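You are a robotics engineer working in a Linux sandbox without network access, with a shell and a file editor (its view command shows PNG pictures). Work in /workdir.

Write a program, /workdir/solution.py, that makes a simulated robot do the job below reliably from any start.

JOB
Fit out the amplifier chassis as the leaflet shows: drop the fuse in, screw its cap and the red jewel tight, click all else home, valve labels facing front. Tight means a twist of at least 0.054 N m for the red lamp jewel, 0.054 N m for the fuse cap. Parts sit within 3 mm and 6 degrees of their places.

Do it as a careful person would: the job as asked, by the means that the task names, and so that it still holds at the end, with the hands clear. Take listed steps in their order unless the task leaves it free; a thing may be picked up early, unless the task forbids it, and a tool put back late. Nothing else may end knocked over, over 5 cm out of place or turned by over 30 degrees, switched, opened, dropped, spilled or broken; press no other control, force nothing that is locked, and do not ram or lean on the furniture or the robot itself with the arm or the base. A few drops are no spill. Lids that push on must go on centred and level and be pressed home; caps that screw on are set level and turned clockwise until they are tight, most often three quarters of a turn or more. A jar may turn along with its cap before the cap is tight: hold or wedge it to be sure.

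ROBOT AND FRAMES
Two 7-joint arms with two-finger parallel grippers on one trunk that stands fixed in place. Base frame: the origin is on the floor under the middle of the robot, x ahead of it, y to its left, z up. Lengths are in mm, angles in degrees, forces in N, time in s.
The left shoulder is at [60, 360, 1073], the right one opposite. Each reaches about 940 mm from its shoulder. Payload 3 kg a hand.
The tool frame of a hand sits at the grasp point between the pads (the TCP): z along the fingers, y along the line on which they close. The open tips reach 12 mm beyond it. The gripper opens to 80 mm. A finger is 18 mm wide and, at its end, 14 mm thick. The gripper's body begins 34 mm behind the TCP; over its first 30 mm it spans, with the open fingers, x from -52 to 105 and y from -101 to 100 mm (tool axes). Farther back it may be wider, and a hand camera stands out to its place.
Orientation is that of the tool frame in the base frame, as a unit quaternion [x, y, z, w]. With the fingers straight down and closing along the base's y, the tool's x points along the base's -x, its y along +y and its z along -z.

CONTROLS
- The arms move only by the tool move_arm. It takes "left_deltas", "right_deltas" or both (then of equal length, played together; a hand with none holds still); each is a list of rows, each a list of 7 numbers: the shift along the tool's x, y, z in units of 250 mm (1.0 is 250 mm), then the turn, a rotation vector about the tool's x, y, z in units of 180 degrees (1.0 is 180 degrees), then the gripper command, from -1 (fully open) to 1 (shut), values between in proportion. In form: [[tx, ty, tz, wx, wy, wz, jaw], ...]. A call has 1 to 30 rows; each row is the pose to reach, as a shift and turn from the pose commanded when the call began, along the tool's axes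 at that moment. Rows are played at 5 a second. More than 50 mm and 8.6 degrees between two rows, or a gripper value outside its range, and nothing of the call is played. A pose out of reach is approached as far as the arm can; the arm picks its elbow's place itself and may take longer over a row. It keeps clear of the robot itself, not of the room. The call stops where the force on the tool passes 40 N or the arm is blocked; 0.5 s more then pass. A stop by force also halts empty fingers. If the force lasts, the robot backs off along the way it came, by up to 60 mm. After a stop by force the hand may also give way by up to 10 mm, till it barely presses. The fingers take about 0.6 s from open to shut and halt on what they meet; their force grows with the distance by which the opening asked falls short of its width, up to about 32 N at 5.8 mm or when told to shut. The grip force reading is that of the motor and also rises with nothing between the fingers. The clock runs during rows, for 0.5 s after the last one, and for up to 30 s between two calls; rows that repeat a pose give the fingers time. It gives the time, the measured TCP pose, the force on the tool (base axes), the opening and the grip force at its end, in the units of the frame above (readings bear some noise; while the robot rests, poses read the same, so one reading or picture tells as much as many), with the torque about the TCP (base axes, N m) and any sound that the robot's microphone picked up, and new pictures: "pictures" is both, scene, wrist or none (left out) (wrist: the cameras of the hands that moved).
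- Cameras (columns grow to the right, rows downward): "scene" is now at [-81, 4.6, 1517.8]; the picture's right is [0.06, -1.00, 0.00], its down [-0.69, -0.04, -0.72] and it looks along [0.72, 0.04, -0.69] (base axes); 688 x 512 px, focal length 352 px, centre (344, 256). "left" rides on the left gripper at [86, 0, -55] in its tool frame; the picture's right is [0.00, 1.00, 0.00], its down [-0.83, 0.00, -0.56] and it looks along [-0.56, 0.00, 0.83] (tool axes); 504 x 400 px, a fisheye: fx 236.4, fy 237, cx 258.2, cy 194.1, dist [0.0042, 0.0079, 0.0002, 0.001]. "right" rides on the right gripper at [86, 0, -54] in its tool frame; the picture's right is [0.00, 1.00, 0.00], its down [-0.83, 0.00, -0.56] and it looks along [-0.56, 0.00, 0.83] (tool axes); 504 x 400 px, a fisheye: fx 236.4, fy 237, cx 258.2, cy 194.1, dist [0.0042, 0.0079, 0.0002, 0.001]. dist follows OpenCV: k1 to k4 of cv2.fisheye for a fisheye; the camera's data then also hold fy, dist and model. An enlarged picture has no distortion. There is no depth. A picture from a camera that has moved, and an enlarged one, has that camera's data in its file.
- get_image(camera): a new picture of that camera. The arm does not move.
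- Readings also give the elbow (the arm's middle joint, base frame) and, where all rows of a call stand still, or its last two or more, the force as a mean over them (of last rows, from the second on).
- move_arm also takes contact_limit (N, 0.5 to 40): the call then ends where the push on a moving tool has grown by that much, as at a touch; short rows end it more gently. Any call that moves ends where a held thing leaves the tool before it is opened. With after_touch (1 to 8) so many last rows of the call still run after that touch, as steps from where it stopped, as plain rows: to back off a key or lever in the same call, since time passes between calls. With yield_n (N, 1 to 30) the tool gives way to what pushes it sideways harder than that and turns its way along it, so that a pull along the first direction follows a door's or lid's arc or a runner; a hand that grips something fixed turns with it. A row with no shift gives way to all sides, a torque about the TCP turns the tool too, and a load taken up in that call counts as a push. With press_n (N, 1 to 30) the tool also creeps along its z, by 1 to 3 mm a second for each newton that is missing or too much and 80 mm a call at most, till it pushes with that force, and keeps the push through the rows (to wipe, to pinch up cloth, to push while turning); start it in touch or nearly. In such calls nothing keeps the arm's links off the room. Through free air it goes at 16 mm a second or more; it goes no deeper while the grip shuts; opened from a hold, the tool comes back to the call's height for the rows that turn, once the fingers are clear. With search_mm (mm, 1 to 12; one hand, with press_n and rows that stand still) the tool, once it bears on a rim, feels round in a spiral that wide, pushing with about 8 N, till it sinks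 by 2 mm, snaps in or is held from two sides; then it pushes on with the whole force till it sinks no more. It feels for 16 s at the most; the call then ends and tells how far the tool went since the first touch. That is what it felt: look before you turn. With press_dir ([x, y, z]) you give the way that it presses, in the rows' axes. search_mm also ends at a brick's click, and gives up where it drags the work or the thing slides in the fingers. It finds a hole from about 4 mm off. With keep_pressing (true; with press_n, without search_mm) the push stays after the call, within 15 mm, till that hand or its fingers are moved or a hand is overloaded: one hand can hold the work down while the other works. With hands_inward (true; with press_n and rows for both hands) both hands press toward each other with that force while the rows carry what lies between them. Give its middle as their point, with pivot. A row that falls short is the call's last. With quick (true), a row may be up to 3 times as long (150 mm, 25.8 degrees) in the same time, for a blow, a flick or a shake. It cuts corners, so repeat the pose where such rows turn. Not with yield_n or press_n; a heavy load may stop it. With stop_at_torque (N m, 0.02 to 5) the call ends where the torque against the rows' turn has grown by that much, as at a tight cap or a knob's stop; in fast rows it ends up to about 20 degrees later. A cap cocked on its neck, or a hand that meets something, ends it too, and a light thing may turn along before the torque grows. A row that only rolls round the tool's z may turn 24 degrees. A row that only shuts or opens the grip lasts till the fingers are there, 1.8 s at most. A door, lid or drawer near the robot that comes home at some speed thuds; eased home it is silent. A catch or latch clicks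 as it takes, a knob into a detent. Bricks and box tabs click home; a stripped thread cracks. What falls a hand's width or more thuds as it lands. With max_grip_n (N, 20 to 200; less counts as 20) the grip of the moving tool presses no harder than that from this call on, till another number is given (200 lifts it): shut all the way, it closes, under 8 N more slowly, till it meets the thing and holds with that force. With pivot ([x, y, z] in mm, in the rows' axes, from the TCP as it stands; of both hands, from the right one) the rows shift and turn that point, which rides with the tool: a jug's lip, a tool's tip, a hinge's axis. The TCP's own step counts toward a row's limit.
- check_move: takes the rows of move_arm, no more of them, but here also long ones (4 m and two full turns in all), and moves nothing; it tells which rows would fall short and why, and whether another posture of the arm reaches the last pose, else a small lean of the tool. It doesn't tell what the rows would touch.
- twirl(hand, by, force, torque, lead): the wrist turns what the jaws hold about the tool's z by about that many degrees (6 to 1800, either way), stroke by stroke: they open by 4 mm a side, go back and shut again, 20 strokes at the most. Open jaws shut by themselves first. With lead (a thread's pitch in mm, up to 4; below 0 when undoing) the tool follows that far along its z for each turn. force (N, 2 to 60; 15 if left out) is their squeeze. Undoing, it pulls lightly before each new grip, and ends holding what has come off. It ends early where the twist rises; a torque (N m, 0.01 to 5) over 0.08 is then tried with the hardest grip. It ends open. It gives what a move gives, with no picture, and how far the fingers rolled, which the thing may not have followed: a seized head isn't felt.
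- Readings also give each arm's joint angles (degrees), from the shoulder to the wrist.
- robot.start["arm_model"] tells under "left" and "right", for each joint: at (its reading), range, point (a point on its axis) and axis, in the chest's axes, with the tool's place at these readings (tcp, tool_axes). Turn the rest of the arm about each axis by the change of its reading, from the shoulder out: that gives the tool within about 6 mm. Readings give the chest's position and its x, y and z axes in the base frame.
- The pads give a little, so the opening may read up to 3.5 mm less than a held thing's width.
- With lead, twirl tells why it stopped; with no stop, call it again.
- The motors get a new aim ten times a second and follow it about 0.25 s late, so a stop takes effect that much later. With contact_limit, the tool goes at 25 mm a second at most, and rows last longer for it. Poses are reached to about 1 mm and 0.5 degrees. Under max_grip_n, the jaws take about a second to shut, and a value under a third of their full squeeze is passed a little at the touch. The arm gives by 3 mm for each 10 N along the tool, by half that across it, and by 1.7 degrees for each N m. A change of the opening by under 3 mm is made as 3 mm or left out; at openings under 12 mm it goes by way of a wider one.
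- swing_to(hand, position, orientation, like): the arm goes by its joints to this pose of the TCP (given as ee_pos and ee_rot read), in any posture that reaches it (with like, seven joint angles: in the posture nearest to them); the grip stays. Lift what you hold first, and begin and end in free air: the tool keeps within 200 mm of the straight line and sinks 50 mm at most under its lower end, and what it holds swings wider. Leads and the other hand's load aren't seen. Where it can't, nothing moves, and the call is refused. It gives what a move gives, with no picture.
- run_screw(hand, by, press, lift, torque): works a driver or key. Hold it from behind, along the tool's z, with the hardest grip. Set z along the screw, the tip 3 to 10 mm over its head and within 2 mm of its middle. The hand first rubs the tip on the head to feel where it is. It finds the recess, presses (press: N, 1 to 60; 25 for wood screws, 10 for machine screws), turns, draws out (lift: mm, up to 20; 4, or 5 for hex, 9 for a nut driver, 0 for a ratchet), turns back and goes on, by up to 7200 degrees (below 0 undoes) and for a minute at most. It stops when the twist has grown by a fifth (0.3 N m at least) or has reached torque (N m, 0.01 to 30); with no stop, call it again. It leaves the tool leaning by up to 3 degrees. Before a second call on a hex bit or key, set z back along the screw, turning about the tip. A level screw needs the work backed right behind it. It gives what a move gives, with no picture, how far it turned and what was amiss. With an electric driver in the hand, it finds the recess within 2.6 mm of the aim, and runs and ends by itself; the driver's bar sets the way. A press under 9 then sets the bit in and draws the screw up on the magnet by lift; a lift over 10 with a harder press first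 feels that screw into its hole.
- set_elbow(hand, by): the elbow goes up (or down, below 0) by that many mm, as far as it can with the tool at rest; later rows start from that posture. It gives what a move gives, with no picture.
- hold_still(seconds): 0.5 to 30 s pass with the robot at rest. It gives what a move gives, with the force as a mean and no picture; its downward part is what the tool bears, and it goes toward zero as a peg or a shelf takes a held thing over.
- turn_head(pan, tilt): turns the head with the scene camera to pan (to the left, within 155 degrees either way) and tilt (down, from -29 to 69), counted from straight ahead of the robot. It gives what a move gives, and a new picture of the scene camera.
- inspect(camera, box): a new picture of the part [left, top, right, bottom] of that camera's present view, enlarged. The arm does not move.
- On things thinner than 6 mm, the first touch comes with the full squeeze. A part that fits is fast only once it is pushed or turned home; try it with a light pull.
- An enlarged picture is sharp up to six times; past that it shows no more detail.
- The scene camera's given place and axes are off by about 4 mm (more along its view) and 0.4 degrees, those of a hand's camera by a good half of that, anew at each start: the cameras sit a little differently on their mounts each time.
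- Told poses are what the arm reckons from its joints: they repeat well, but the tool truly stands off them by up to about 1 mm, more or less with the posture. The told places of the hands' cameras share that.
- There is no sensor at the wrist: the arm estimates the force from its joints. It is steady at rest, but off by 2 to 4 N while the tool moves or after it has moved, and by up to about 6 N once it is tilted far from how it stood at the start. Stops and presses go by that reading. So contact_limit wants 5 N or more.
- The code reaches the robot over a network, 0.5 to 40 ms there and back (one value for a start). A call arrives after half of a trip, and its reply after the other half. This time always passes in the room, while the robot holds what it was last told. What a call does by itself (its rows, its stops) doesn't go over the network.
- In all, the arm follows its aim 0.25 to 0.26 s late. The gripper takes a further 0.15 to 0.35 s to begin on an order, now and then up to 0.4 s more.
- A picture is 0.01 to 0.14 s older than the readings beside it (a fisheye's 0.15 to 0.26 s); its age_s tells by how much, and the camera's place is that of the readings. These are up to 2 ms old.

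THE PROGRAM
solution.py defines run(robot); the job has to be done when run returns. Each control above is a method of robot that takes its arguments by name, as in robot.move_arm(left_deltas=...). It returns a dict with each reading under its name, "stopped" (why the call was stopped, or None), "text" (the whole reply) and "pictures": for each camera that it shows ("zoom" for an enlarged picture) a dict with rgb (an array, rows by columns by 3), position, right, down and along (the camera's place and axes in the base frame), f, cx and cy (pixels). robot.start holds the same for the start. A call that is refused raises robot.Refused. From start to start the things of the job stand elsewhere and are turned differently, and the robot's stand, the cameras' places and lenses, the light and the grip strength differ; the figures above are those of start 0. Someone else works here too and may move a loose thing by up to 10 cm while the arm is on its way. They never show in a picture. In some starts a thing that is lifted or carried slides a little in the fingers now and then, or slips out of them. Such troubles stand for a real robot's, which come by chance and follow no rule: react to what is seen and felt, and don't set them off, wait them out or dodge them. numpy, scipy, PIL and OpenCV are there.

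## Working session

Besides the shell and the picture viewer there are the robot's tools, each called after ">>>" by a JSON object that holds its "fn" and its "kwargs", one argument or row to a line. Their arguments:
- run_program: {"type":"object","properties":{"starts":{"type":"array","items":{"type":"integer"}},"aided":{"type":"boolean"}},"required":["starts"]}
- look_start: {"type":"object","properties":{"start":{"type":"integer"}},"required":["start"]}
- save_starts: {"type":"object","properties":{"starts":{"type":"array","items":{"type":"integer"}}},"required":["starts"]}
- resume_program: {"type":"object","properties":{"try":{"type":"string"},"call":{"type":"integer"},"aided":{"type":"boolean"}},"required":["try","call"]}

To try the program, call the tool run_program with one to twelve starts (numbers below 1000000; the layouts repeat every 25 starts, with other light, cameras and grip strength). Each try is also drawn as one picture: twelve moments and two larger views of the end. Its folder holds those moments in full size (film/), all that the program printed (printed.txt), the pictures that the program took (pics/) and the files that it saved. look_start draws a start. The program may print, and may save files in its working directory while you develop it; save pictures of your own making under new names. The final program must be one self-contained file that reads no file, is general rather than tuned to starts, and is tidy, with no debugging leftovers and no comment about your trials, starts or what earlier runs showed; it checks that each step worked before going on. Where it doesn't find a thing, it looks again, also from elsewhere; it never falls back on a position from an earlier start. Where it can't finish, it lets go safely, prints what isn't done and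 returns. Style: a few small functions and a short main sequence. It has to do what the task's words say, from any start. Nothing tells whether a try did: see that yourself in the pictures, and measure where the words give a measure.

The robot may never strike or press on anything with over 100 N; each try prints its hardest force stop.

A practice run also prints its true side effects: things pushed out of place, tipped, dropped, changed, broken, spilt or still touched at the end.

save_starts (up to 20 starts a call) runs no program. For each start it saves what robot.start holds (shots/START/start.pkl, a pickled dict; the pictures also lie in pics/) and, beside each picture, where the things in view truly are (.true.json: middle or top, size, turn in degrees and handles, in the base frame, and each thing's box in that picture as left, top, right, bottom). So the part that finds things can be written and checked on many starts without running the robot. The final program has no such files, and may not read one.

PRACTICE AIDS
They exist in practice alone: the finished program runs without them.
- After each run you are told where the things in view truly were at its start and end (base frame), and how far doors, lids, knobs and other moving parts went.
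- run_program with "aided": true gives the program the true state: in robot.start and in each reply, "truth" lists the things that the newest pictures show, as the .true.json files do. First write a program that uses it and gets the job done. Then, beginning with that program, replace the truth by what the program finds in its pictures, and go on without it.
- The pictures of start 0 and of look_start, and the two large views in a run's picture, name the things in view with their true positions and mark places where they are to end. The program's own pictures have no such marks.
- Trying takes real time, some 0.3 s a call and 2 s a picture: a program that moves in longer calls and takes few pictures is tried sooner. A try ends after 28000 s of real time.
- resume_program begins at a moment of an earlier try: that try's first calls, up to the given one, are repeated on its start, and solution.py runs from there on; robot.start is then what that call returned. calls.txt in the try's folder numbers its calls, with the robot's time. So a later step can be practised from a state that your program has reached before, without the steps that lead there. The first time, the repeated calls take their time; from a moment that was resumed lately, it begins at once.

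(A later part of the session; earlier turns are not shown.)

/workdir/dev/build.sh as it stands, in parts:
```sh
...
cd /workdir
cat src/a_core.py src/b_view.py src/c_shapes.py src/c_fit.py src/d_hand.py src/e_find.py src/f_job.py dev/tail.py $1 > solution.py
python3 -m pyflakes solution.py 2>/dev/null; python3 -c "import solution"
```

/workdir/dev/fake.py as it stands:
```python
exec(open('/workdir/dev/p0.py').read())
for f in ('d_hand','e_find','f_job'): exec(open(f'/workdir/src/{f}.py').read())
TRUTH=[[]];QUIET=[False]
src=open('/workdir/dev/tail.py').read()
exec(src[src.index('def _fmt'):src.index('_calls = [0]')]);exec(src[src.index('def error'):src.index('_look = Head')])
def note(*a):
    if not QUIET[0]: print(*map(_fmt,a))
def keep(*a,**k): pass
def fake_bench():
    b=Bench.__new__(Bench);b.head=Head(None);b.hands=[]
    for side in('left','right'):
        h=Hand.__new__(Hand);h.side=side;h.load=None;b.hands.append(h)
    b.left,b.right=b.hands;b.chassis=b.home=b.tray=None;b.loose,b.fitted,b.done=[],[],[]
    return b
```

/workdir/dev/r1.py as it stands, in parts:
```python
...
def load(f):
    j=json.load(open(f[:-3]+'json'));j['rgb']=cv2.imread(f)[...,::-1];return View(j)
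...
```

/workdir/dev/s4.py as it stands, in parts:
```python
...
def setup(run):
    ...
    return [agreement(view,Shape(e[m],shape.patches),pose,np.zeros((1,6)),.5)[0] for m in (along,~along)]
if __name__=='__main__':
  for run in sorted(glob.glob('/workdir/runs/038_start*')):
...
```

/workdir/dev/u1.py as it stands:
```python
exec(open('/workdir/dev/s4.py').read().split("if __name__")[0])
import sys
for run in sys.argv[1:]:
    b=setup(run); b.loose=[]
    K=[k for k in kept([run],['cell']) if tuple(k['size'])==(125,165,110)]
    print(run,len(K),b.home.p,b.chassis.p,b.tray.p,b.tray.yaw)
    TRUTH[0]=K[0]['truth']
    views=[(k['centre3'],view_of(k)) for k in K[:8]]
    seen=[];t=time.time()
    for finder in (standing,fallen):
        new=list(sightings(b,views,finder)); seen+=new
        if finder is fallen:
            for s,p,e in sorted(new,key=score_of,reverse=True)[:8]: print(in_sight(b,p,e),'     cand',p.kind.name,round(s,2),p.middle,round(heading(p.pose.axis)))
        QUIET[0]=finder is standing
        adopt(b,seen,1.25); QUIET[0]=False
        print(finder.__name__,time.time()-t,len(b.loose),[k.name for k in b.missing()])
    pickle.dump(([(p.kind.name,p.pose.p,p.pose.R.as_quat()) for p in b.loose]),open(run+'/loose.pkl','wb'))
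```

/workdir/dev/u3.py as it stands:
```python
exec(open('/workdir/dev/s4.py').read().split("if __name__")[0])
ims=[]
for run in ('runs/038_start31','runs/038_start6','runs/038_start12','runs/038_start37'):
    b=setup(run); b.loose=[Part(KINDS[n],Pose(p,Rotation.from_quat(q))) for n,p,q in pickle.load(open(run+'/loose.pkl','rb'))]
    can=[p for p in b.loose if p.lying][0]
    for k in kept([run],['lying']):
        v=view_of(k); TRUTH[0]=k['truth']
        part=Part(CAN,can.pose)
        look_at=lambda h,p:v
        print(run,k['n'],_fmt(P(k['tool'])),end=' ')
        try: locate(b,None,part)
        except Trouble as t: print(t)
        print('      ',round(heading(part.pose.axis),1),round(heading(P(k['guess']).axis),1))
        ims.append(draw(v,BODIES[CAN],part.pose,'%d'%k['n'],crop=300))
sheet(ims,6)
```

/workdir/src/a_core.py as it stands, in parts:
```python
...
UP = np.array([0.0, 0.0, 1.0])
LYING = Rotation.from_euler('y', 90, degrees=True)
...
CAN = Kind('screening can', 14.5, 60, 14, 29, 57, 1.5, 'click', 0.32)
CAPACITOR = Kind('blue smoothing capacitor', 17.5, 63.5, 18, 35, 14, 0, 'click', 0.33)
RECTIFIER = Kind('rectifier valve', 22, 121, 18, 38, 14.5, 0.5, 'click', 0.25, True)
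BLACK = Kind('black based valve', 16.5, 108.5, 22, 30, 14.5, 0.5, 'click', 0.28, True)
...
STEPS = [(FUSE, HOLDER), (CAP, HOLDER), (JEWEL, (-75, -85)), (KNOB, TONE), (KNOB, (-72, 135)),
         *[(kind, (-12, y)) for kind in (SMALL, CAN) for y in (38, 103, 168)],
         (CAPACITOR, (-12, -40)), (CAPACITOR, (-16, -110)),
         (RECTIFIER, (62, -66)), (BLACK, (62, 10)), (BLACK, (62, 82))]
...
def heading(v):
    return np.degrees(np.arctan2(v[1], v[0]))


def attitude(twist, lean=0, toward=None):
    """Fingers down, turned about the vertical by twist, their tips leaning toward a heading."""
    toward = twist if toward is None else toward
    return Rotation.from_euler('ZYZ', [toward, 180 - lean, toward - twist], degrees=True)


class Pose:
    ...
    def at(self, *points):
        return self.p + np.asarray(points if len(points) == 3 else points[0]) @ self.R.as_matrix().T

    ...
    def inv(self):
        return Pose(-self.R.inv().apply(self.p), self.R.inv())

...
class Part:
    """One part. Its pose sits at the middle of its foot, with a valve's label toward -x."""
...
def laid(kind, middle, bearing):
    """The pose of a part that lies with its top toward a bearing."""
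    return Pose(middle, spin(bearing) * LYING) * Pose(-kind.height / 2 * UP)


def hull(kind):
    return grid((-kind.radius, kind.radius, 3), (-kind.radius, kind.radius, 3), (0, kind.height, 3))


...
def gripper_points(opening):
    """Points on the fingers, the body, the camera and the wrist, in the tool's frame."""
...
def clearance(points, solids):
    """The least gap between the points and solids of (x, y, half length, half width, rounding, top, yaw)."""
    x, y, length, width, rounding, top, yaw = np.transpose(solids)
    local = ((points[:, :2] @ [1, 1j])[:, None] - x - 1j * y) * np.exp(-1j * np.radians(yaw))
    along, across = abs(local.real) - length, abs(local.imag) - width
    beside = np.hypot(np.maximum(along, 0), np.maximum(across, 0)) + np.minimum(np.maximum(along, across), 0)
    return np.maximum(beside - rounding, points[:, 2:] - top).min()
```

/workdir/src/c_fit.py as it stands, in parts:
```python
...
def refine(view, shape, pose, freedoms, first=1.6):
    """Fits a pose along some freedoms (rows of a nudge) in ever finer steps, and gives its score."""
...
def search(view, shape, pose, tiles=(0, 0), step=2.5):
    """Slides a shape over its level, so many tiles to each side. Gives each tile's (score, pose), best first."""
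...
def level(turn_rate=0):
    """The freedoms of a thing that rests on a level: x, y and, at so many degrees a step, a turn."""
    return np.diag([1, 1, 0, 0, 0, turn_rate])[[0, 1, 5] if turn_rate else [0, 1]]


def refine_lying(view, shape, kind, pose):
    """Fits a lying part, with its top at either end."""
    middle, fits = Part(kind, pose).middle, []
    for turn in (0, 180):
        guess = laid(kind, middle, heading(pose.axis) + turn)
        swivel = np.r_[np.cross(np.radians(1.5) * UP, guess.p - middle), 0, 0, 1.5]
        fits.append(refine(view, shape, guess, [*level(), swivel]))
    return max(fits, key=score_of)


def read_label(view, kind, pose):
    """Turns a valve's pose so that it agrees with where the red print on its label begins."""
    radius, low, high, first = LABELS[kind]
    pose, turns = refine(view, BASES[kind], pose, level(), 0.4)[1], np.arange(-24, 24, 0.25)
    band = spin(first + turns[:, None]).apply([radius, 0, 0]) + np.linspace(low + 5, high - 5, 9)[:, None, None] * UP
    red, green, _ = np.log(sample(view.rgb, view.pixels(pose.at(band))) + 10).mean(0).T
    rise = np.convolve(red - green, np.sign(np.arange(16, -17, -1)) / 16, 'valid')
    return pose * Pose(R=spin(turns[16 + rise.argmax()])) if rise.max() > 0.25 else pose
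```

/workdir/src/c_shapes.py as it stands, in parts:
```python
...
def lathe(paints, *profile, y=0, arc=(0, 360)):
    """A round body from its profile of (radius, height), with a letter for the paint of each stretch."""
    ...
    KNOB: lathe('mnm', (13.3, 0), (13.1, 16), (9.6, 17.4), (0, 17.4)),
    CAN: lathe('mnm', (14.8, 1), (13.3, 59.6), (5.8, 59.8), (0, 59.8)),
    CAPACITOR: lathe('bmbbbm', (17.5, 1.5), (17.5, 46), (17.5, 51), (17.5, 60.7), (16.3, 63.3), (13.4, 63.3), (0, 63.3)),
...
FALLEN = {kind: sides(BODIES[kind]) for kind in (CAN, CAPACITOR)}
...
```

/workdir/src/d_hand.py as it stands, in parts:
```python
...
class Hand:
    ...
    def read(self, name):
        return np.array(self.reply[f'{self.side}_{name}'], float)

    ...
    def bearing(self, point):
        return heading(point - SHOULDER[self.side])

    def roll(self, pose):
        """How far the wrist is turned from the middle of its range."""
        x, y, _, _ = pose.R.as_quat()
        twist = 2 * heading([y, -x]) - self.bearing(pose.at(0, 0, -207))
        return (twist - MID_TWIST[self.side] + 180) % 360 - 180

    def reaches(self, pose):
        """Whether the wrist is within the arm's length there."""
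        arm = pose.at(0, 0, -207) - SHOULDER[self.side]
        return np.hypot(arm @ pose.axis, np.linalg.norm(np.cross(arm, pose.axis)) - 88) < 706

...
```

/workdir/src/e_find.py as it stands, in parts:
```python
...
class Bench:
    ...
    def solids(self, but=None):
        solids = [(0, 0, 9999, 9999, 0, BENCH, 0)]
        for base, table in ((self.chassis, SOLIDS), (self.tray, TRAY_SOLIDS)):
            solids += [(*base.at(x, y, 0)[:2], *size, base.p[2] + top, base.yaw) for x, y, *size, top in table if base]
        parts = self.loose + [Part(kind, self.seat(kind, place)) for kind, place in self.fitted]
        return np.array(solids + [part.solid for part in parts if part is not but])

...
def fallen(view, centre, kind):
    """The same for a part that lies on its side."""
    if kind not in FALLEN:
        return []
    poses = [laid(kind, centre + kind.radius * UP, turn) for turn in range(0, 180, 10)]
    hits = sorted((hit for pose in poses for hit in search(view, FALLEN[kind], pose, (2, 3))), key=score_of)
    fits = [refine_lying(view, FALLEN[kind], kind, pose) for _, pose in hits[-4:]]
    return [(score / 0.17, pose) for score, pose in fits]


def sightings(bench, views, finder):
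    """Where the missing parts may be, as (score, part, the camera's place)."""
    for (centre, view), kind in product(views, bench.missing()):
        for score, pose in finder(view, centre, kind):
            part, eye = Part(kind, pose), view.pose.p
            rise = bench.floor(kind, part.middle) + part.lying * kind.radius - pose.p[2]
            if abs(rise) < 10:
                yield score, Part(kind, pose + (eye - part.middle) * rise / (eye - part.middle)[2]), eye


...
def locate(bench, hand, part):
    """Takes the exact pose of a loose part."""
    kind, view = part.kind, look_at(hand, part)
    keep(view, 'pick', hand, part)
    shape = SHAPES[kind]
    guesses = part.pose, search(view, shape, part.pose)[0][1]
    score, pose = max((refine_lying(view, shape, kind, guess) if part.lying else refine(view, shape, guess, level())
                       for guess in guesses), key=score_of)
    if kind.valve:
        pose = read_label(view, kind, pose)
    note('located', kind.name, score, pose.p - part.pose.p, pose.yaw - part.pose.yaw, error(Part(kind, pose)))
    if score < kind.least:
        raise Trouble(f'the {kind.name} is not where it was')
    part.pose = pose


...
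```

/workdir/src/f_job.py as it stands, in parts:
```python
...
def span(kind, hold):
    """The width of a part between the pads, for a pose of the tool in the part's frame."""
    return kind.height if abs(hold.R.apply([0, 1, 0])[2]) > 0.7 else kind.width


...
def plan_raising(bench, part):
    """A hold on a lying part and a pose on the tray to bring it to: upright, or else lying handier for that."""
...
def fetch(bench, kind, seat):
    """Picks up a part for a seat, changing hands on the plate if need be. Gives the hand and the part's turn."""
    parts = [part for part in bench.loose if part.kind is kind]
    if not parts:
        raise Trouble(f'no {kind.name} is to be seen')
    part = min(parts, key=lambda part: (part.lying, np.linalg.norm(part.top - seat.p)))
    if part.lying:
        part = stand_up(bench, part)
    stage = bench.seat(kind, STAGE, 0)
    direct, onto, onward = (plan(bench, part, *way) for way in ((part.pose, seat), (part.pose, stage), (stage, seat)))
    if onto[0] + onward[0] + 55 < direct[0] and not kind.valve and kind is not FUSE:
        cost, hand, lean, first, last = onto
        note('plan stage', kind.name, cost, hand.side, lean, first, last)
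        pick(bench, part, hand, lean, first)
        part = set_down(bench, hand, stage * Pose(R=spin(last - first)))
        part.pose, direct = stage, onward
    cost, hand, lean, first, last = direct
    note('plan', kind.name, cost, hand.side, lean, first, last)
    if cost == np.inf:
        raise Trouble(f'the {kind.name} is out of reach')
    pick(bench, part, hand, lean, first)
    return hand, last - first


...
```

View /workdir/dev/a.png

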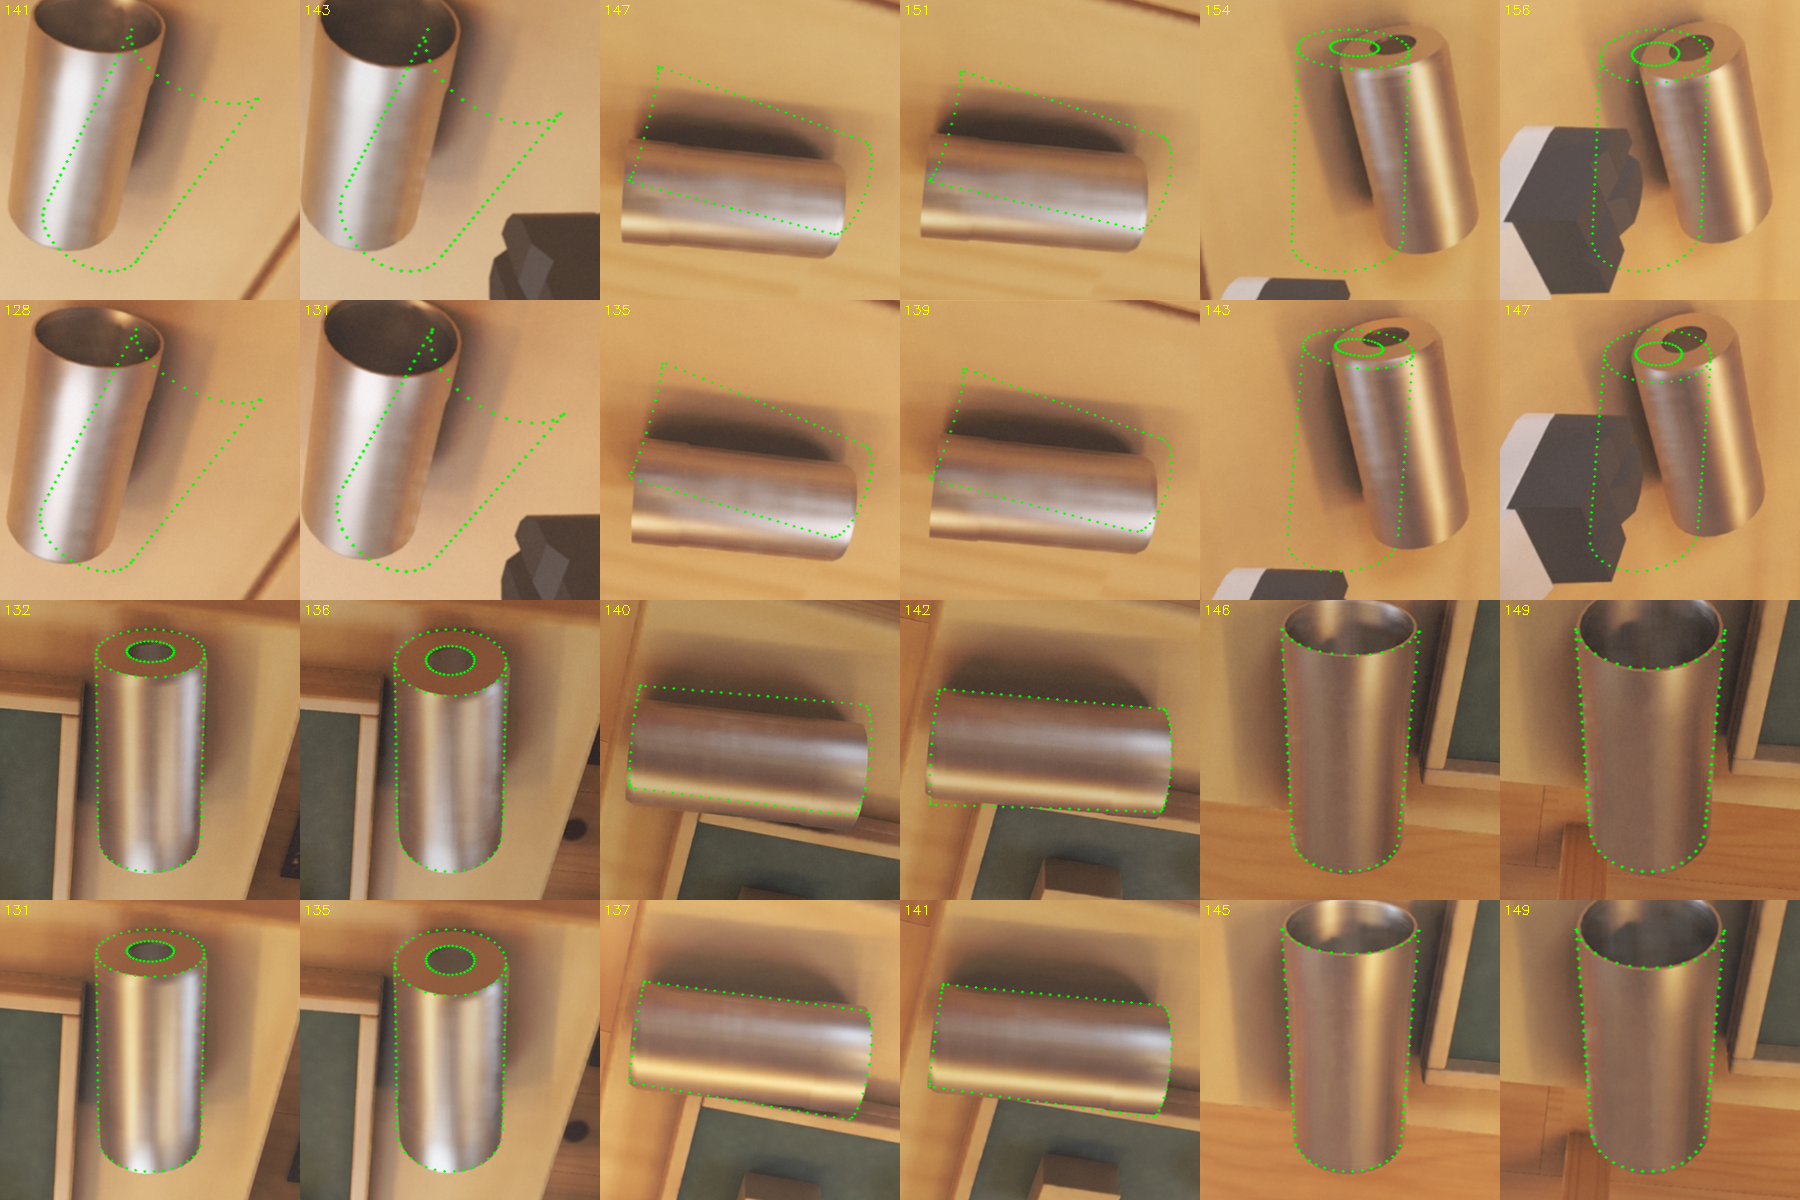

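```bash
cd /workdir; export OMP_NUM_THREADS=1; python3 - <<'E'
s=open('src/c_shapes.py').read()
s=s.replace("CAN: lathe('mnm', (14.8, 1), (13.3, 59.6), (5.8, 59.8), (0, 59.8)),","CAN: lathe('gmnm', (14, 1), (14.8, 1), (13.3, 59.6), (5.8, 59.8), (0, 59.8)),")
open('src/c_shapes.py','w').write(s)
s=open('src/c_fit.py').read()
old=s[s.index('def refine_lying('):s.index('def read_label(')]
new='''def search_lying(view, shape, kind, middle, tiles=(0, 0)):
    """The best fits of a part that lies round a point, at any bearing and with its top at either end."""
    hits = [hit for turn in range(0, 180, 10) for hit in search(view, shape, laid(kind, middle, turn), tiles)]
    for (_, hit), turn in product(sorted(hits, key=score_of)[-4:], (0, 180)):
        guess = laid(kind, Part(kind, hit).middle, heading(hit.axis) + turn)
        swivel = np.r_[np.cross(np.radians(1.5) * UP, -guess.axis * kind.height / 2), 0, 0, 1.5]
        yield refine(view, shape, guess, [*level(), swivel])


'''
open('src/c_fit.py','w').write(s.replace(old,new))
s=open('src/e_find.py').read()
old=s[s.index('    if kind not in FALLEN:'):s.index('def sightings(')]
new='''    fits = search_lying(view, FALLEN[kind], kind, centre + kind.radius * UP, (2, 3)) if kind in FALLEN else []
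    return [(score / 0.17, pose) for score, pose in fits]


'''
s=s.replace(old,new)
old=s[s.index('    guesses = part.pose, search'):s.index('    if kind.valve:\n        pose = read_label')]
new='''    if part.lying:
        fits = search_lying(view, shape, kind, part.middle)
    else:
        fits = [refine(view, shape, guess, level()) for guess in (part.pose, search(view, shape, part.pose)[0][1])]
    score, pose = max(fits, key=score_of)
'''
s=s.replace(old,new)
open('src/e_find.py','w').write(s)
E
(python3 dev/u1.py runs/038_start6 runs/038_start31 > /tmp/a.txt 2>&1 &) ; python3 dev/u1.py runs/038_start12 runs/038_start37 | grep -v False; sleep 5; grep -v False /tmp/a.txt; python3 dev/u3.py | grep -v '^       '
```

```text
runs/038_start12 18 [819.7 225.  795.5] [733.2 223.3 795.5] [ 690.9 -130.2  752. ] 1.5999999999999999
standing 11.513088941574097 15 ['screening can']
True      cand screening can 1.87 [ 557.5 -222.3  754.5] -83
True      cand screening can 0.97 [ 876.1 -271.6  754.5] 174
True      cand screening can 0.94 [ 877.6 -272.2  754.5] -7
   found screening can 1.87 [553.9 -192.5 754.5] -71.57 True (err [-4.5 -0.3 -0.5] 90 -0.00)
fallen 27.646538496017456 16 []
runs/038_start37 18 [820.6 223.6 795.5] [738.8 221.7 795.5] [ 696.5 -130.1  752. ] 2.0
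standing 10.350232362747192 15 ['screening can']
True      cand screening can 1.89 [ 564.2 -222.7  754.5] -83
True      cand screening can 1.88 [ 564.4 -222.6  754.5] -83
True      cand screening can 1.05 [ 564.8 -223.3  754.5] 99
   found screening can 1.89 [560.6 -193 754.5] -75.96 True (err [2.2 -0.7 -0.5] 90 -0.00)
fallen 26.721039295196533 16 []
runs/038_start6 8 [818.8 216.2 795.5] [730.3 218.1 795.5] [ 689.7 -115.1  752. ] -0.3
standing 11.77980089187622 15 ['screening can']
True      cand screening can 1.57 [ 891.3 -121.4  754.5] 81
True      cand screening can 1.39 [ 889.7 -120.7  754.5] -96
True      cand screening can 1.38 [ 889.5 -120.6  754.5] -96
True      cand screening can 1.0 [ 895.5 -120.5  754.5] 91
   found screening can 1.57 [886.7 -151 754.5] 71.57 True (err [-13.7 -2.4 -0.5] 90 -0.00)
fallen 28.210899114608765 16 []
runs/038_start31 18 [820.5 220.  795.5] [728.2 221.  795.5] [ 688.9 -113.7  752. ] -0.1
standing 9.552624225616455 15 ['screening can']
True      cand screening can 1.53 [ 890.2 -118.4  754.5] 79
True      cand screening can 1.48 [ 892.5 -118.8  754.5] 87
True      cand screening can 1.43 [ 889.4 -118.1  754.5] -97
True      cand screening can 1.34 [ 894.4 -117.1  754.5] -88
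True      cand screening can 1.34 [ 894.4 -117.2  754.5] -88
True      cand screening can 1.12 [ 894.5 -117.9  754.5] 92
True      cand screening can 1.02 [687.6  -3.2 754.5] 178
   found screening can 1.53 [884.6 -147.8 754.5] 71.57 True (err [-14.8 0.6 -0.5] 90 -0.00)
fallen 25.432806968688965 16 []
runs/038_start31 141 [909.1 -149 875.3][14.3 153 -83.8] located screening can 0.44 [24.2 -0.6 0] 18.43 (err [-0.5 0.3 -0.5] 90 -0.00)
runs/038_start31 143 [913.4 -178.4 855.4][12.1 153 -85.7] located screening can 0.45 [24.3 1 0] -26.57 (err [-0.2 1.8 -0.5] 90 -0.00)
runs/038_start31 147 [876.1 -126.9 874.3][16.4 163 0.8] located screening can 0.26 [8.6 58 0] -143.13 (err [-9.4 -0.7 -0.5] 90 -0.00)
the screening can is not where it was
runs/038_start31 151 [847.7 -134.9 854.3][18.3 172.3 2.4] located screening can 0.34 [26.2 0.2 0] 45.00 (err [-0 0.8 -0.5] 90 -0.00)
runs/038_start31 154 [900.5 -89.6 874.8][18 148.9 100.1] located screening can 0.50 [25 -0.6 0] 18.43 (err [0.3 0.3 -0.5] 90 -0.00)
runs/038_start31 156 [896.8 -59.9 854.7][20 145.1 101.8] located screening can 0.50 [24.6 -0.9 0] -15.26 (err [0.1 -0.1 -0.5] 90 -0.00)
runs/038_start6 128 [909.1 -148.8 874.9][13.7 152.8 -84.4] located screening can 0.45 [22.6 3.2 0] 32.47 (err [0.3 0.9 -0.5] 90 -0.00)
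runs/038_start6 131 [913.3 -178.4 854.9][11.4 152.9 -86.5] located screening can 0.41 [22.4 3.2 0] -15.26 (err [0.5 1 -0.5] 90 -0.00)
runs/038_start6 135 [875.9 -127.3 875.8][16.7 163 0.5] located screening can 0.27 [7.7 60.7 0] -161.57 (err [-8.1 -1.2 -0.5] 90 -0.00)
the screening can is not where it was
runs/038_start6 139 [847.1 -135.6 854.9][13.8 172.2 -2] located screening can 0.43 [23.4 1.7 0] 18.43 (err [0.9 -0.6 -0.5] 90 -0.00)
runs/038_start6 143 [900.4 -89.4 875.1][18 149.2 100] located screening can 0.54 [22.1 1.7 0] -26.57 (err [-0.1 -0.5 -0.5] 90 -0.00)
runs/038_start6 147 [896.8 -59.5 854.5][19.2 144.9 101.3] located screening can 0.53 [22.5 2.2 0] -15.26 (err [0.1 -0.1 -0.5] 90 -0.00)
runs/038_start12 132 [566.7 -251 875.5][94.1 179.8 -4.1] located screening can 0.44 [3.9 0.5 0] -18.43 (err [-0 0.3 -0.5] 90 -0.00)
runs/038_start12 136 [570.5 -280.9 854.5][-67.4 179.5 -165.7] located screening can 0.44 [3.9 1.1 0] -18.43 (err [-0 0.9 -0.5] 90 -0.00)
runs/038_start12 140 [533.1 -229.6 875.4][142.9 179.8 127.1] located screening can 0.36 [14.3 -58.3 0] 124.70 (err [1 0.8 -0.5] 90 0.00)
runs/038_start12 142 [503.8 -237.8 854.9][142.6 179.8 127.4] located screening can 0.39 [13.7 -58.3 0] 124.70 (err [0.4 0.8 -0.5] 90 0.00)
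runs/038_start12 146 [557.9 -193.1 875.4][94.2 179.8 175.8] located screening can 0.46 [4.4 0.2 0] 15.26 (err [0.4 0 -0.5] 90 -0.00)
runs/038_start12 149 [553.7 -162.8 854.8][75.5 179.7 157.6] located screening can 0.46 [4.4 -0.2 0] -4.40 (err [0.2 -0.5 -0.5] 90 -0.00)
runs/038_start37 131 [565.2 -251.7 874.8][-22.6 179.6 -120.6] located screening can 0.44 [-3.6 1.8 0] 19.65 (err [-0.9 1.1 -0.5] 90 -0.00)
runs/038_start37 135 [570.1 -281.1 854.2][75.6 179.5 -22.4] located screening can 0.44 [-2.9 1.3 0] 0.00 (err [-0.3 0.6 -0.5] 90 -0.00)
runs/038_start37 137 [532.7 -230 875.1][-82.4 179.9 -97.6] located screening can 0.39 [-1.2 2.3 0] -14.04 (err [0 1.4 -0.5] 90 -0.00)
runs/038_start37 141 [503.6 -238.6 855.6][116.3 179.6 100.6] located screening can 0.40 [-2.2 2.1 0] 4.40 (err [-0.1 1.4 -0.5] 90 -0.00)
runs/038_start37 145 [557.5 -192.3 875.3][75.7 179.7 157.5] located screening can 0.46 [-2.8 1.2 0] 4.40 (err [-0.3 0.5 -0.5] 90 -0.00)
runs/038_start37 149 [554.3 -162.4 854.5][75.6 179.5 157.5] located screening can 0.43 [-3 1.6 0] -14.04 (err [-0.7 0.8 -0.5] 90 -0.00)
```

View /workdir/dev/a.png

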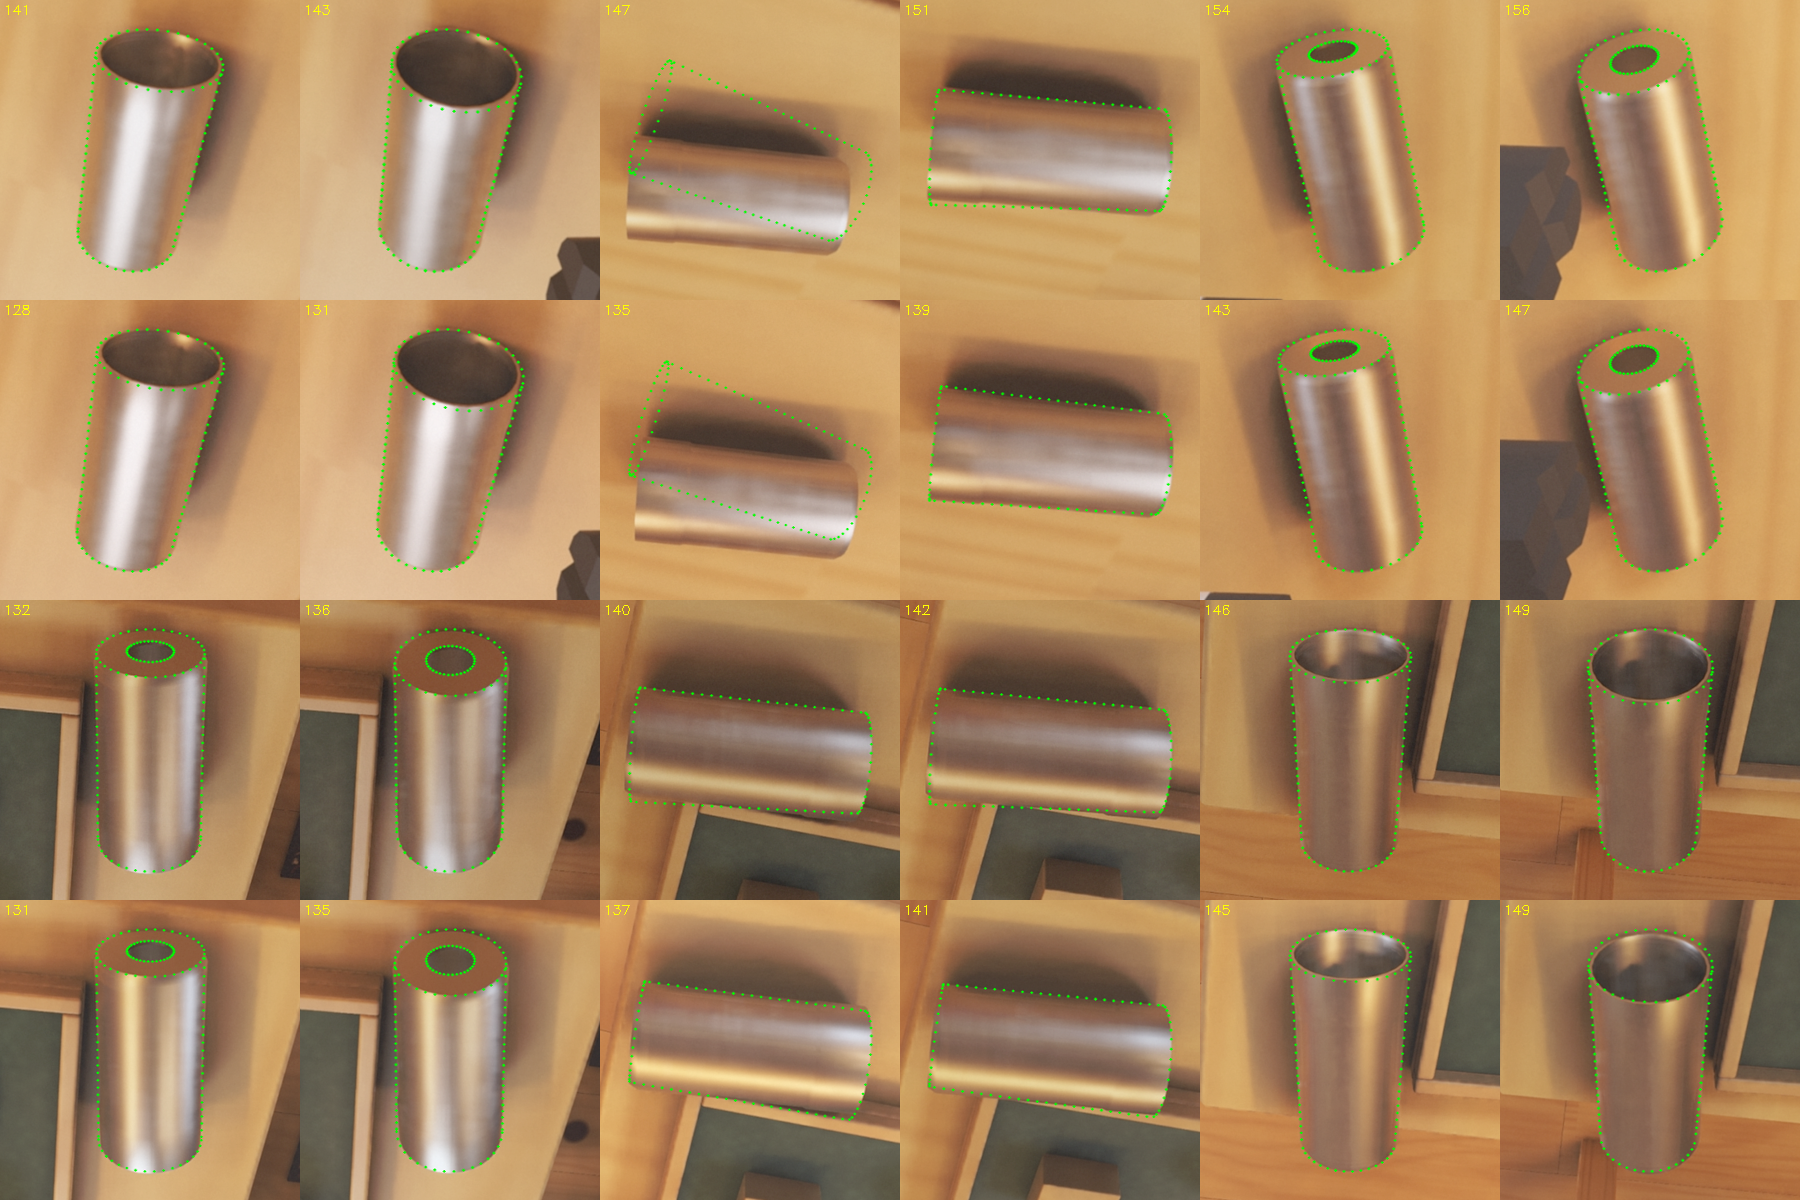

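```bash
cd /workdir; export OMP_NUM_THREADS=1; cat > dev/u4.py <<'E'
exec(open('/workdir/dev/s4.py').read().split("if __name__")[0])
for run,mid,yaw in (('runs/038_start31',[905,-119,754.5],98),('runs/038_start12',[562,-222,754.5],-82)):
    b=setup(run); b.loose=[Part(KINDS[n],Pose(p,Rotation.from_quat(q))) for n,p,q in pickle.load(open(run+'/loose.pkl','rb'))]
    b.loose=[p for p in b.loose if p.kind in (CAN,CAPACITOR,RECTIFIER,BLACK)]
    b.fitted=STEPS[:10]
    can=[p for p in b.loose if p.lying][0]; b.loose=[p for p in b.loose if p.kind is not CAN or p is can]
    can.pose=laid(CAN,mid,yaw)
    print(run,[(p.kind.name,p.pose.p) for p in b.loose])
    for _ in range(3):
        t=time.time()
        try: hold,goal=plan_raising(b,can)
        except Trouble as e: print(e);break
        print('  ',time.time()-t,'roll',b.right.roll(can.pose*hold),b.right.roll(goal*hold),'goal',Part(CAN,goal).middle,goal.axis,span(CAN,hold),'tool z',(can.pose*hold).axis,(goal*hold).axis,'tool x',(can.pose*hold).R.apply([1,0,0]),(goal*hold).R.apply([1,0,0]))
        can.pose=goal
        if not can.lying: break
E
python3 dev/u4.py
```

```text
runs/038_start31 [('black based valve', array([733.2, 626.1, 748. ])), ('rectifier valve', array([731.9, 501.3, 748. ])), ('blue smoothing capacitor', array([ 762.9, -153.7,  746. ])), ('black based valve', array([732.6, 563.6, 748. ])), ('blue smoothing capacitor', array([763.3, -74.3, 746. ])), ('screening can', array([ 909.2, -148.7,  754.5]))]
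raising 11.32 -1 [905 -119 758.5][98 180 0] [638.9 -113.6 764.5][180 180 0]
there is no room to stand the screening can up
runs/038_start12 [('blue smoothing capacitor', array([ 768.7, -169.1,  746. ])), ('blue smoothing capacitor', array([766.6, -88.7, 746. ])), ('black based valve', array([739.4, 634.6, 748. ])), ('rectifier valve', array([730.9, 508.5, 748. ])), ('black based valve', array([735.7, 571.2, 748. ])), ('screening can', array([ 557.8, -192.3,  754.5]))]
raising 12.55 0.00 [562 -222 762.5][8 180 0] [639.8 -91.6 768.5][-50 180 0]
there is no room to stand the screening can up
```

```bash
cd /workdir; export OMP_NUM_THREADS=1; cat > dev/u5.py <<'E'
exec(open('/workdir/dev/s4.py').read().split("if __name__")[0])
for run,mid,yaw in (('runs/038_start31',[905,-119,754.5],98),('runs/038_start12',[562,-222,754.5],-82)):
    b=setup(run); b.loose=[Part(KINDS[n],Pose(p,Rotation.from_quat(q))) for n,p,q in pickle.load(open(run+'/loose.pkl','rb'))]
    b.loose=[p for p in b.loose if p.kind in (CAN,CAPACITOR,RECTIFIER,BLACK)]
    b.fitted=STEPS[:10]
    part=can=[p for p in b.loose if p.lying][0]; b.loose=[p for p in b.loose if p.kind is not CAN or p is can]
    can.pose=laid(CAN,mid,yaw); hand=b.right; solids=b.solids(part)
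    def show(name,tool):
        hold=part.pose.inv()*tool
        pts=tool.at(gripper_points(span(CAN,hold)+14))
        S=solids[solids[:,5]>741]
        c=[clearance(pts,S[i:i+1]) for i in range(len(S))]; i=np.argmin(c)
        print(name,hand.reaches(tool),round(hand.roll(tool)),'low',pts[:,2].min().round(1),'gap',round(c[i],1),S[i],'body',clearance(part.pose.at(hull(CAN)),S).round(1))
    show('raising',part.pose*Pose([-3, 0, 46], LYING.inv() * attitude(180, 22)))
    for lean in range(0,55,6):
        for turn in (0,180,90,270):
            show((lean,turn),Pose(part.middle, attitude(heading(part.pose.axis) + turn, lean, b.right.bearing(part.middle)))* Pose([0, 0, -8 if turn % 180 else -4]))
E
python3 dev/u5.py
```

```text
raising False -149 low 743.0 gap 15.6 [763.3 -74.3   0.    0.   17.5 809.5   0. ] body 80.5
(0, 0) False 37 low 746.5 gap 27.1 [ 762.9 -153.7    0.     0.    17.5  809.5    0. ] body 80.5
(0, 180) False -143 low 746.5 gap 27.1 [ 762.9 -153.7    0.     0.    17.5  809.5    0. ] body 80.5
(0, 90) False 127 low 750.5 gap 42.8 [728.2 221.  105.  210.    0.  795.5   0.7] body 80.5
(0, 270) False -53 low 750.5 gap 23.2 [ 762.9 -153.7    0.     0.    17.5  809.5    0. ] body 80.5
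(6, 0) False 37 low 742.7 gap 23.7 [ 762.9 -153.7    0.     0.    17.5  809.5    0. ] body 80.5
(6, 180) False -143 low 742.7 gap 23.7 [ 762.9 -153.7    0.     0.    17.5  809.5    0. ] body 80.5
(6, 90) False 127 low 748.9 gap 41.0 [ 802.9 -113.9    0.    97.     3.   752.    -0.1] body 80.5
(6, 270) False -53 low 748.9 gap 16.3 [ 762.9 -153.7    0.     0.    17.5  809.5    0. ] body 80.5
(12, 0) False 37 low 739.1 gap 18.2 [ 802.9 -113.9    0.    97.     3.   752.    -0.1] body 80.5
(12, 180) False -143 low 739.1 gap 18.2 [ 802.9 -113.9    0.    97.     3.   752.    -0.1] body 80.5
(12, 90) False 127 low 747.3 gap 37.5 [ 802.9 -113.9    0.    97.     3.   752.    -0.1] body 80.5
(12, 270) False -53 low 747.3 gap 10.8 [ 762.9 -153.7    0.     0.    17.5  809.5    0. ] body 80.5
(18, 0) False 37 low 735.6 gap 6.7 [ 802.9 -113.9    0.    97.     3.   752.    -0.1] body 80.5
(18, 180) False -143 low 735.6 gap 6.7 [ 802.9 -113.9    0.    97.     3.   752.    -0.1] body 80.5
(18, 90) False 127 low 745.8 gap 34.0 [763.3 -74.3   0.    0.   17.5 809.5   0. ] body 80.5
(18, 270) False -53 low 745.8 gap 6.6 [ 762.9 -153.7    0.     0.    17.5  809.5    0. ] body 80.5
(24, 0) False 37 low 732.4 gap -2.2 [ 802.9 -113.9    0.    97.     3.   752.    -0.1] body 80.5
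(24, 180) False -143 low 732.4 gap -2.2 [ 802.9 -113.9    0.    97.     3.   752.    -0.1] body 80.5
(24, 90) False 127 low 744.4 gap 26.5 [763.3 -74.3   0.    0.   17.5 809.5   0. ] body 80.5
(24, 270) False -53 low 744.4 gap 3.4 [ 762.9 -153.7    0.     0.    17.5  809.5    0. ] body 80.5
(30, 0) False 37 low 729.4 gap -7.0 [ 688.9 -113.7  114.    97.     0.   746.    -0.1] body 80.5
(30, 180) False -143 low 729.4 gap -7.0 [ 688.9 -113.7  114.    97.     0.   746.    -0.1] body 80.5
(30, 90) False 127 low 743.1 gap 20.0 [763.3 -74.3   0.    0.   17.5 809.5   0. ] body 80.5
(30, 270) False -53 low 740.2 gap -5.8 [ 688.9 -113.7  114.    97.     0.   746.    -0.1] body 80.5
(36, 0) False 37 low 724.5 gap -5.6 [ 688.9 -113.7  114.    97.     0.   746.    -0.1] body 80.5
(36, 180) False -143 low 724.5 gap -5.6 [ 688.9 -113.7  114.    97.     0.   746.    -0.1] body 80.5
(36, 90) False 127 low 741.9 gap 14.8 [763.3 -74.3   0.    0.   17.5 809.5   0. ] body 80.5
(36, 270) False -53 low 728.3 gap -11.2 [ 688.9 -113.7  114.    97.     0.   746.    -0.1] body 80.5
(42, 0) False 37 low 713.6 gap -12.2 [ 688.9 -113.7  114.    97.     0.   746.    -0.1] body 80.5
(42, 180) False -143 low 713.6 gap -12.2 [ 688.9 -113.7  114.    97.     0.   746.    -0.1] body 80.5
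(42, 90) True 127 low 740.9 gap 10.8 [763.3 -74.3   0.    0.   17.5 809.5   0. ] body 80.5
(42, 270) True -53 low 716.7 gap -8.5 [ 688.9 -113.7  114.    97.     0.   746.    -0.1] body 80.5
(48, 0) False 37 low 703.1 gap -9.1 [ 688.9 -113.7  114.    97.     0.   746.    -0.1] body 80.5
(48, 180) False -143 low 703.1 gap -9.1 [ 688.9 -113.7  114.    97.     0.   746.    -0.1] body 80.5
(48, 90) True 127 low 740.0 gap -2.6 [ 762.9 -153.7    0.     0.    17.5  809.5    0. ] body 80.5
(48, 270) True -53 low 705.5 gap -19.8 [ 688.9 -113.7  114.    97.     0.   746.    -0.1] body 80.5
(54, 0) False 37 low 693.2 gap -8.2 [ 762.9 -153.7    0.     0.    17.5  809.5    0. ] body 80.5
(54, 180) False -143 low 693.2 gap -8.2 [ 762.9 -153.7    0.     0.    17.5  809.5    0. ] body 80.5
(54, 90) True 127 low 736.1 gap -8.6 [ 762.9 -153.7    0.     0.    17.5  809.5    0. ] body 80.5
(54, 270) True -53 low 694.8 gap -20.9 [ 688.9 -113.7  114.    97.     0.   746.    -0.1] body 80.5
raising True 48 low 743.0 gap -1.6 [ 693.6 -227.2  114.     0.     3.   752.     1.6] body 0.0
(0, 0) True -142 low 746.5 gap -0.7 [ 693.6 -227.2  114.     0.     3.   752.     1.6] body 0.0
(0, 180) True 38 low 746.5 gap -0.7 [ 693.6 -227.2  114.     0.     3.   752.     1.6] body 0.0
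(0, 90) True -52 low 750.5 gap 9.6 [ 576.9 -133.4    0.    97.     3.   752.     1.6] body 0.0
(0, 270) True 128 low 750.5 gap 9.6 [ 576.9 -133.4    0.    97.     3.   752.     1.6] body 0.0
(6, 0) True -142 low 742.7 gap -0.5 [ 693.6 -227.2  114.     0.     3.   752.     1.6] body 0.0
(6, 180) True 38 low 742.7 gap -0.5 [ 693.6 -227.2  114.     0.     3.   752.     1.6] body 0.0
(6, 90) True -52 low 748.9 gap 9.3 [ 576.9 -133.4    0.    97.     3.   752.     1.6] body 0.0
(6, 270) True 128 low 748.9 gap 9.3 [ 576.9 -133.4    0.    97.     3.   752.     1.6] body 0.0
(12, 0) True -142 low 739.1 gap -0.4 [ 693.6 -227.2  114.     0.     3.   752.     1.6] body 0.0
(12, 180) True 38 low 739.1 gap -0.4 [ 693.6 -227.2  114.     0.     3.   752.     1.6] body 0.0
(12, 90) True -52 low 747.4 gap 9.1 [ 576.9 -133.4    0.    97.     3.   752.     1.6] body 0.0
(12, 270) True 128 low 747.4 gap 9.1 [ 576.9 -133.4    0.    97.     3.   752.     1.6] body 0.0
(18, 0) True -142 low 735.7 gap 1.1 [ 693.6 -227.2  114.     0.     3.   752.     1.6] body 0.0
(18, 180) True 38 low 735.7 gap 1.1 [ 693.6 -227.2  114.     0.     3.   752.     1.6] body 0.0
(18, 90) True -52 low 745.9 gap 9.0 [ 576.9 -133.4    0.    97.     3.   752.     1.6] body 0.0
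(18, 270) True 128 low 745.9 gap 9.0 [ 576.9 -133.4    0.    97.     3.   752.     1.6] body 0.0
(24, 0) True -142 low 732.4 gap 3.4 [ 693.6 -227.2  114.     0.     3.   752.     1.6] body 0.0
(24, 180) True 38 low 732.4 gap 3.4 [ 693.6 -227.2  114.     0.     3.   752.     1.6] body 0.0
(24, 90) True -52 low 744.6 gap 9.2 [ 576.9 -133.4    0.    97.     3.   752.     1.6] body 0.0
(24, 270) True 128 low 744.6 gap 9.2 [ 576.9 -133.4    0.    97.     3.   752.     1.6] body 0.0
(30, 0) True -142 low 729.4 gap 5.7 [ 576.9 -133.4    0.    97.     3.   752.     1.6] body 0.0
(30, 180) True 38 low 729.4 gap 5.7 [ 576.9 -133.4    0.    97.     3.   752.     1.6] body 0.0
(30, 90) True -52 low 740.3 gap 9.4 [ 576.9 -133.4    0.    97.     3.   752.     1.6] body 0.0
(30, 270) True 128 low 743.3 gap 9.4 [ 576.9 -133.4    0.    97.     3.   752.     1.6] body 0.0
(36, 0) True -142 low 724.6 gap 7.9 [ 576.9 -133.4    0.    97.     3.   752.     1.6] body 0.0
(36, 180) True 38 low 724.6 gap 7.9 [ 576.9 -133.4    0.    97.     3.   752.     1.6] body 0.0
(36, 90) True -52 low 728.3 gap 9.8 [ 576.9 -133.4    0.    97.     3.   752.     1.6] body 0.0
(36, 270) True 128 low 742.2 gap 9.8 [ 576.9 -133.4    0.    97.     3.   752.     1.6] body 0.0
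(42, 0) True -142 low 713.7 gap 10.0 [ 576.9 -133.4    0.    97.     3.   752.     1.6] body 0.0
(42, 180) True 38 low 713.7 gap 10.0 [ 576.9 -133.4    0.    97.     3.   752.     1.6] body 0.0
(42, 90) True -52 low 716.7 gap 10.4 [ 576.9 -133.4    0.    97.     3.   752.     1.6] body 0.0
(42, 270) True 128 low 741.2 gap 10.4 [ 576.9 -133.4    0.    97.     3.   752.     1.6] body 0.0
(48, 0) True -142 low 703.2 gap 12.1 [ 576.9 -133.4    0.    97.     3.   752.     1.6] body 0.0
(48, 180) True 38 low 703.2 gap 12.1 [ 576.9 -133.4    0.    97.     3.   752.     1.6] body 0.0
(48, 90) True -52 low 705.5 gap 11.1 [ 576.9 -133.4    0.    97.     3.   752.     1.6] body 0.0
(48, 270) True 128 low 740.3 gap 11.1 [ 576.9 -133.4    0.    97.     3.   752.     1.6] body 0.0
(54, 0) True -142 low 693.3 gap 14.1 [ 576.9 -133.4    0.    97.     3.   752.     1.6] body 0.0
(54, 180) True 38 low 693.3 gap 14.1 [ 576.9 -133.4    0.    97.     3.   752.     1.6] body 0.0
(54, 90) True -52 low 694.8 gap 11.9 [ 576.9 -133.4    0.    97.     3.   752.     1.6] body 0.0
(54, 270) True 128 low 736.2 gap 11.9 [ 576.9 -133.4    0.    97.     3.   752.     1.6] body 0.0
```

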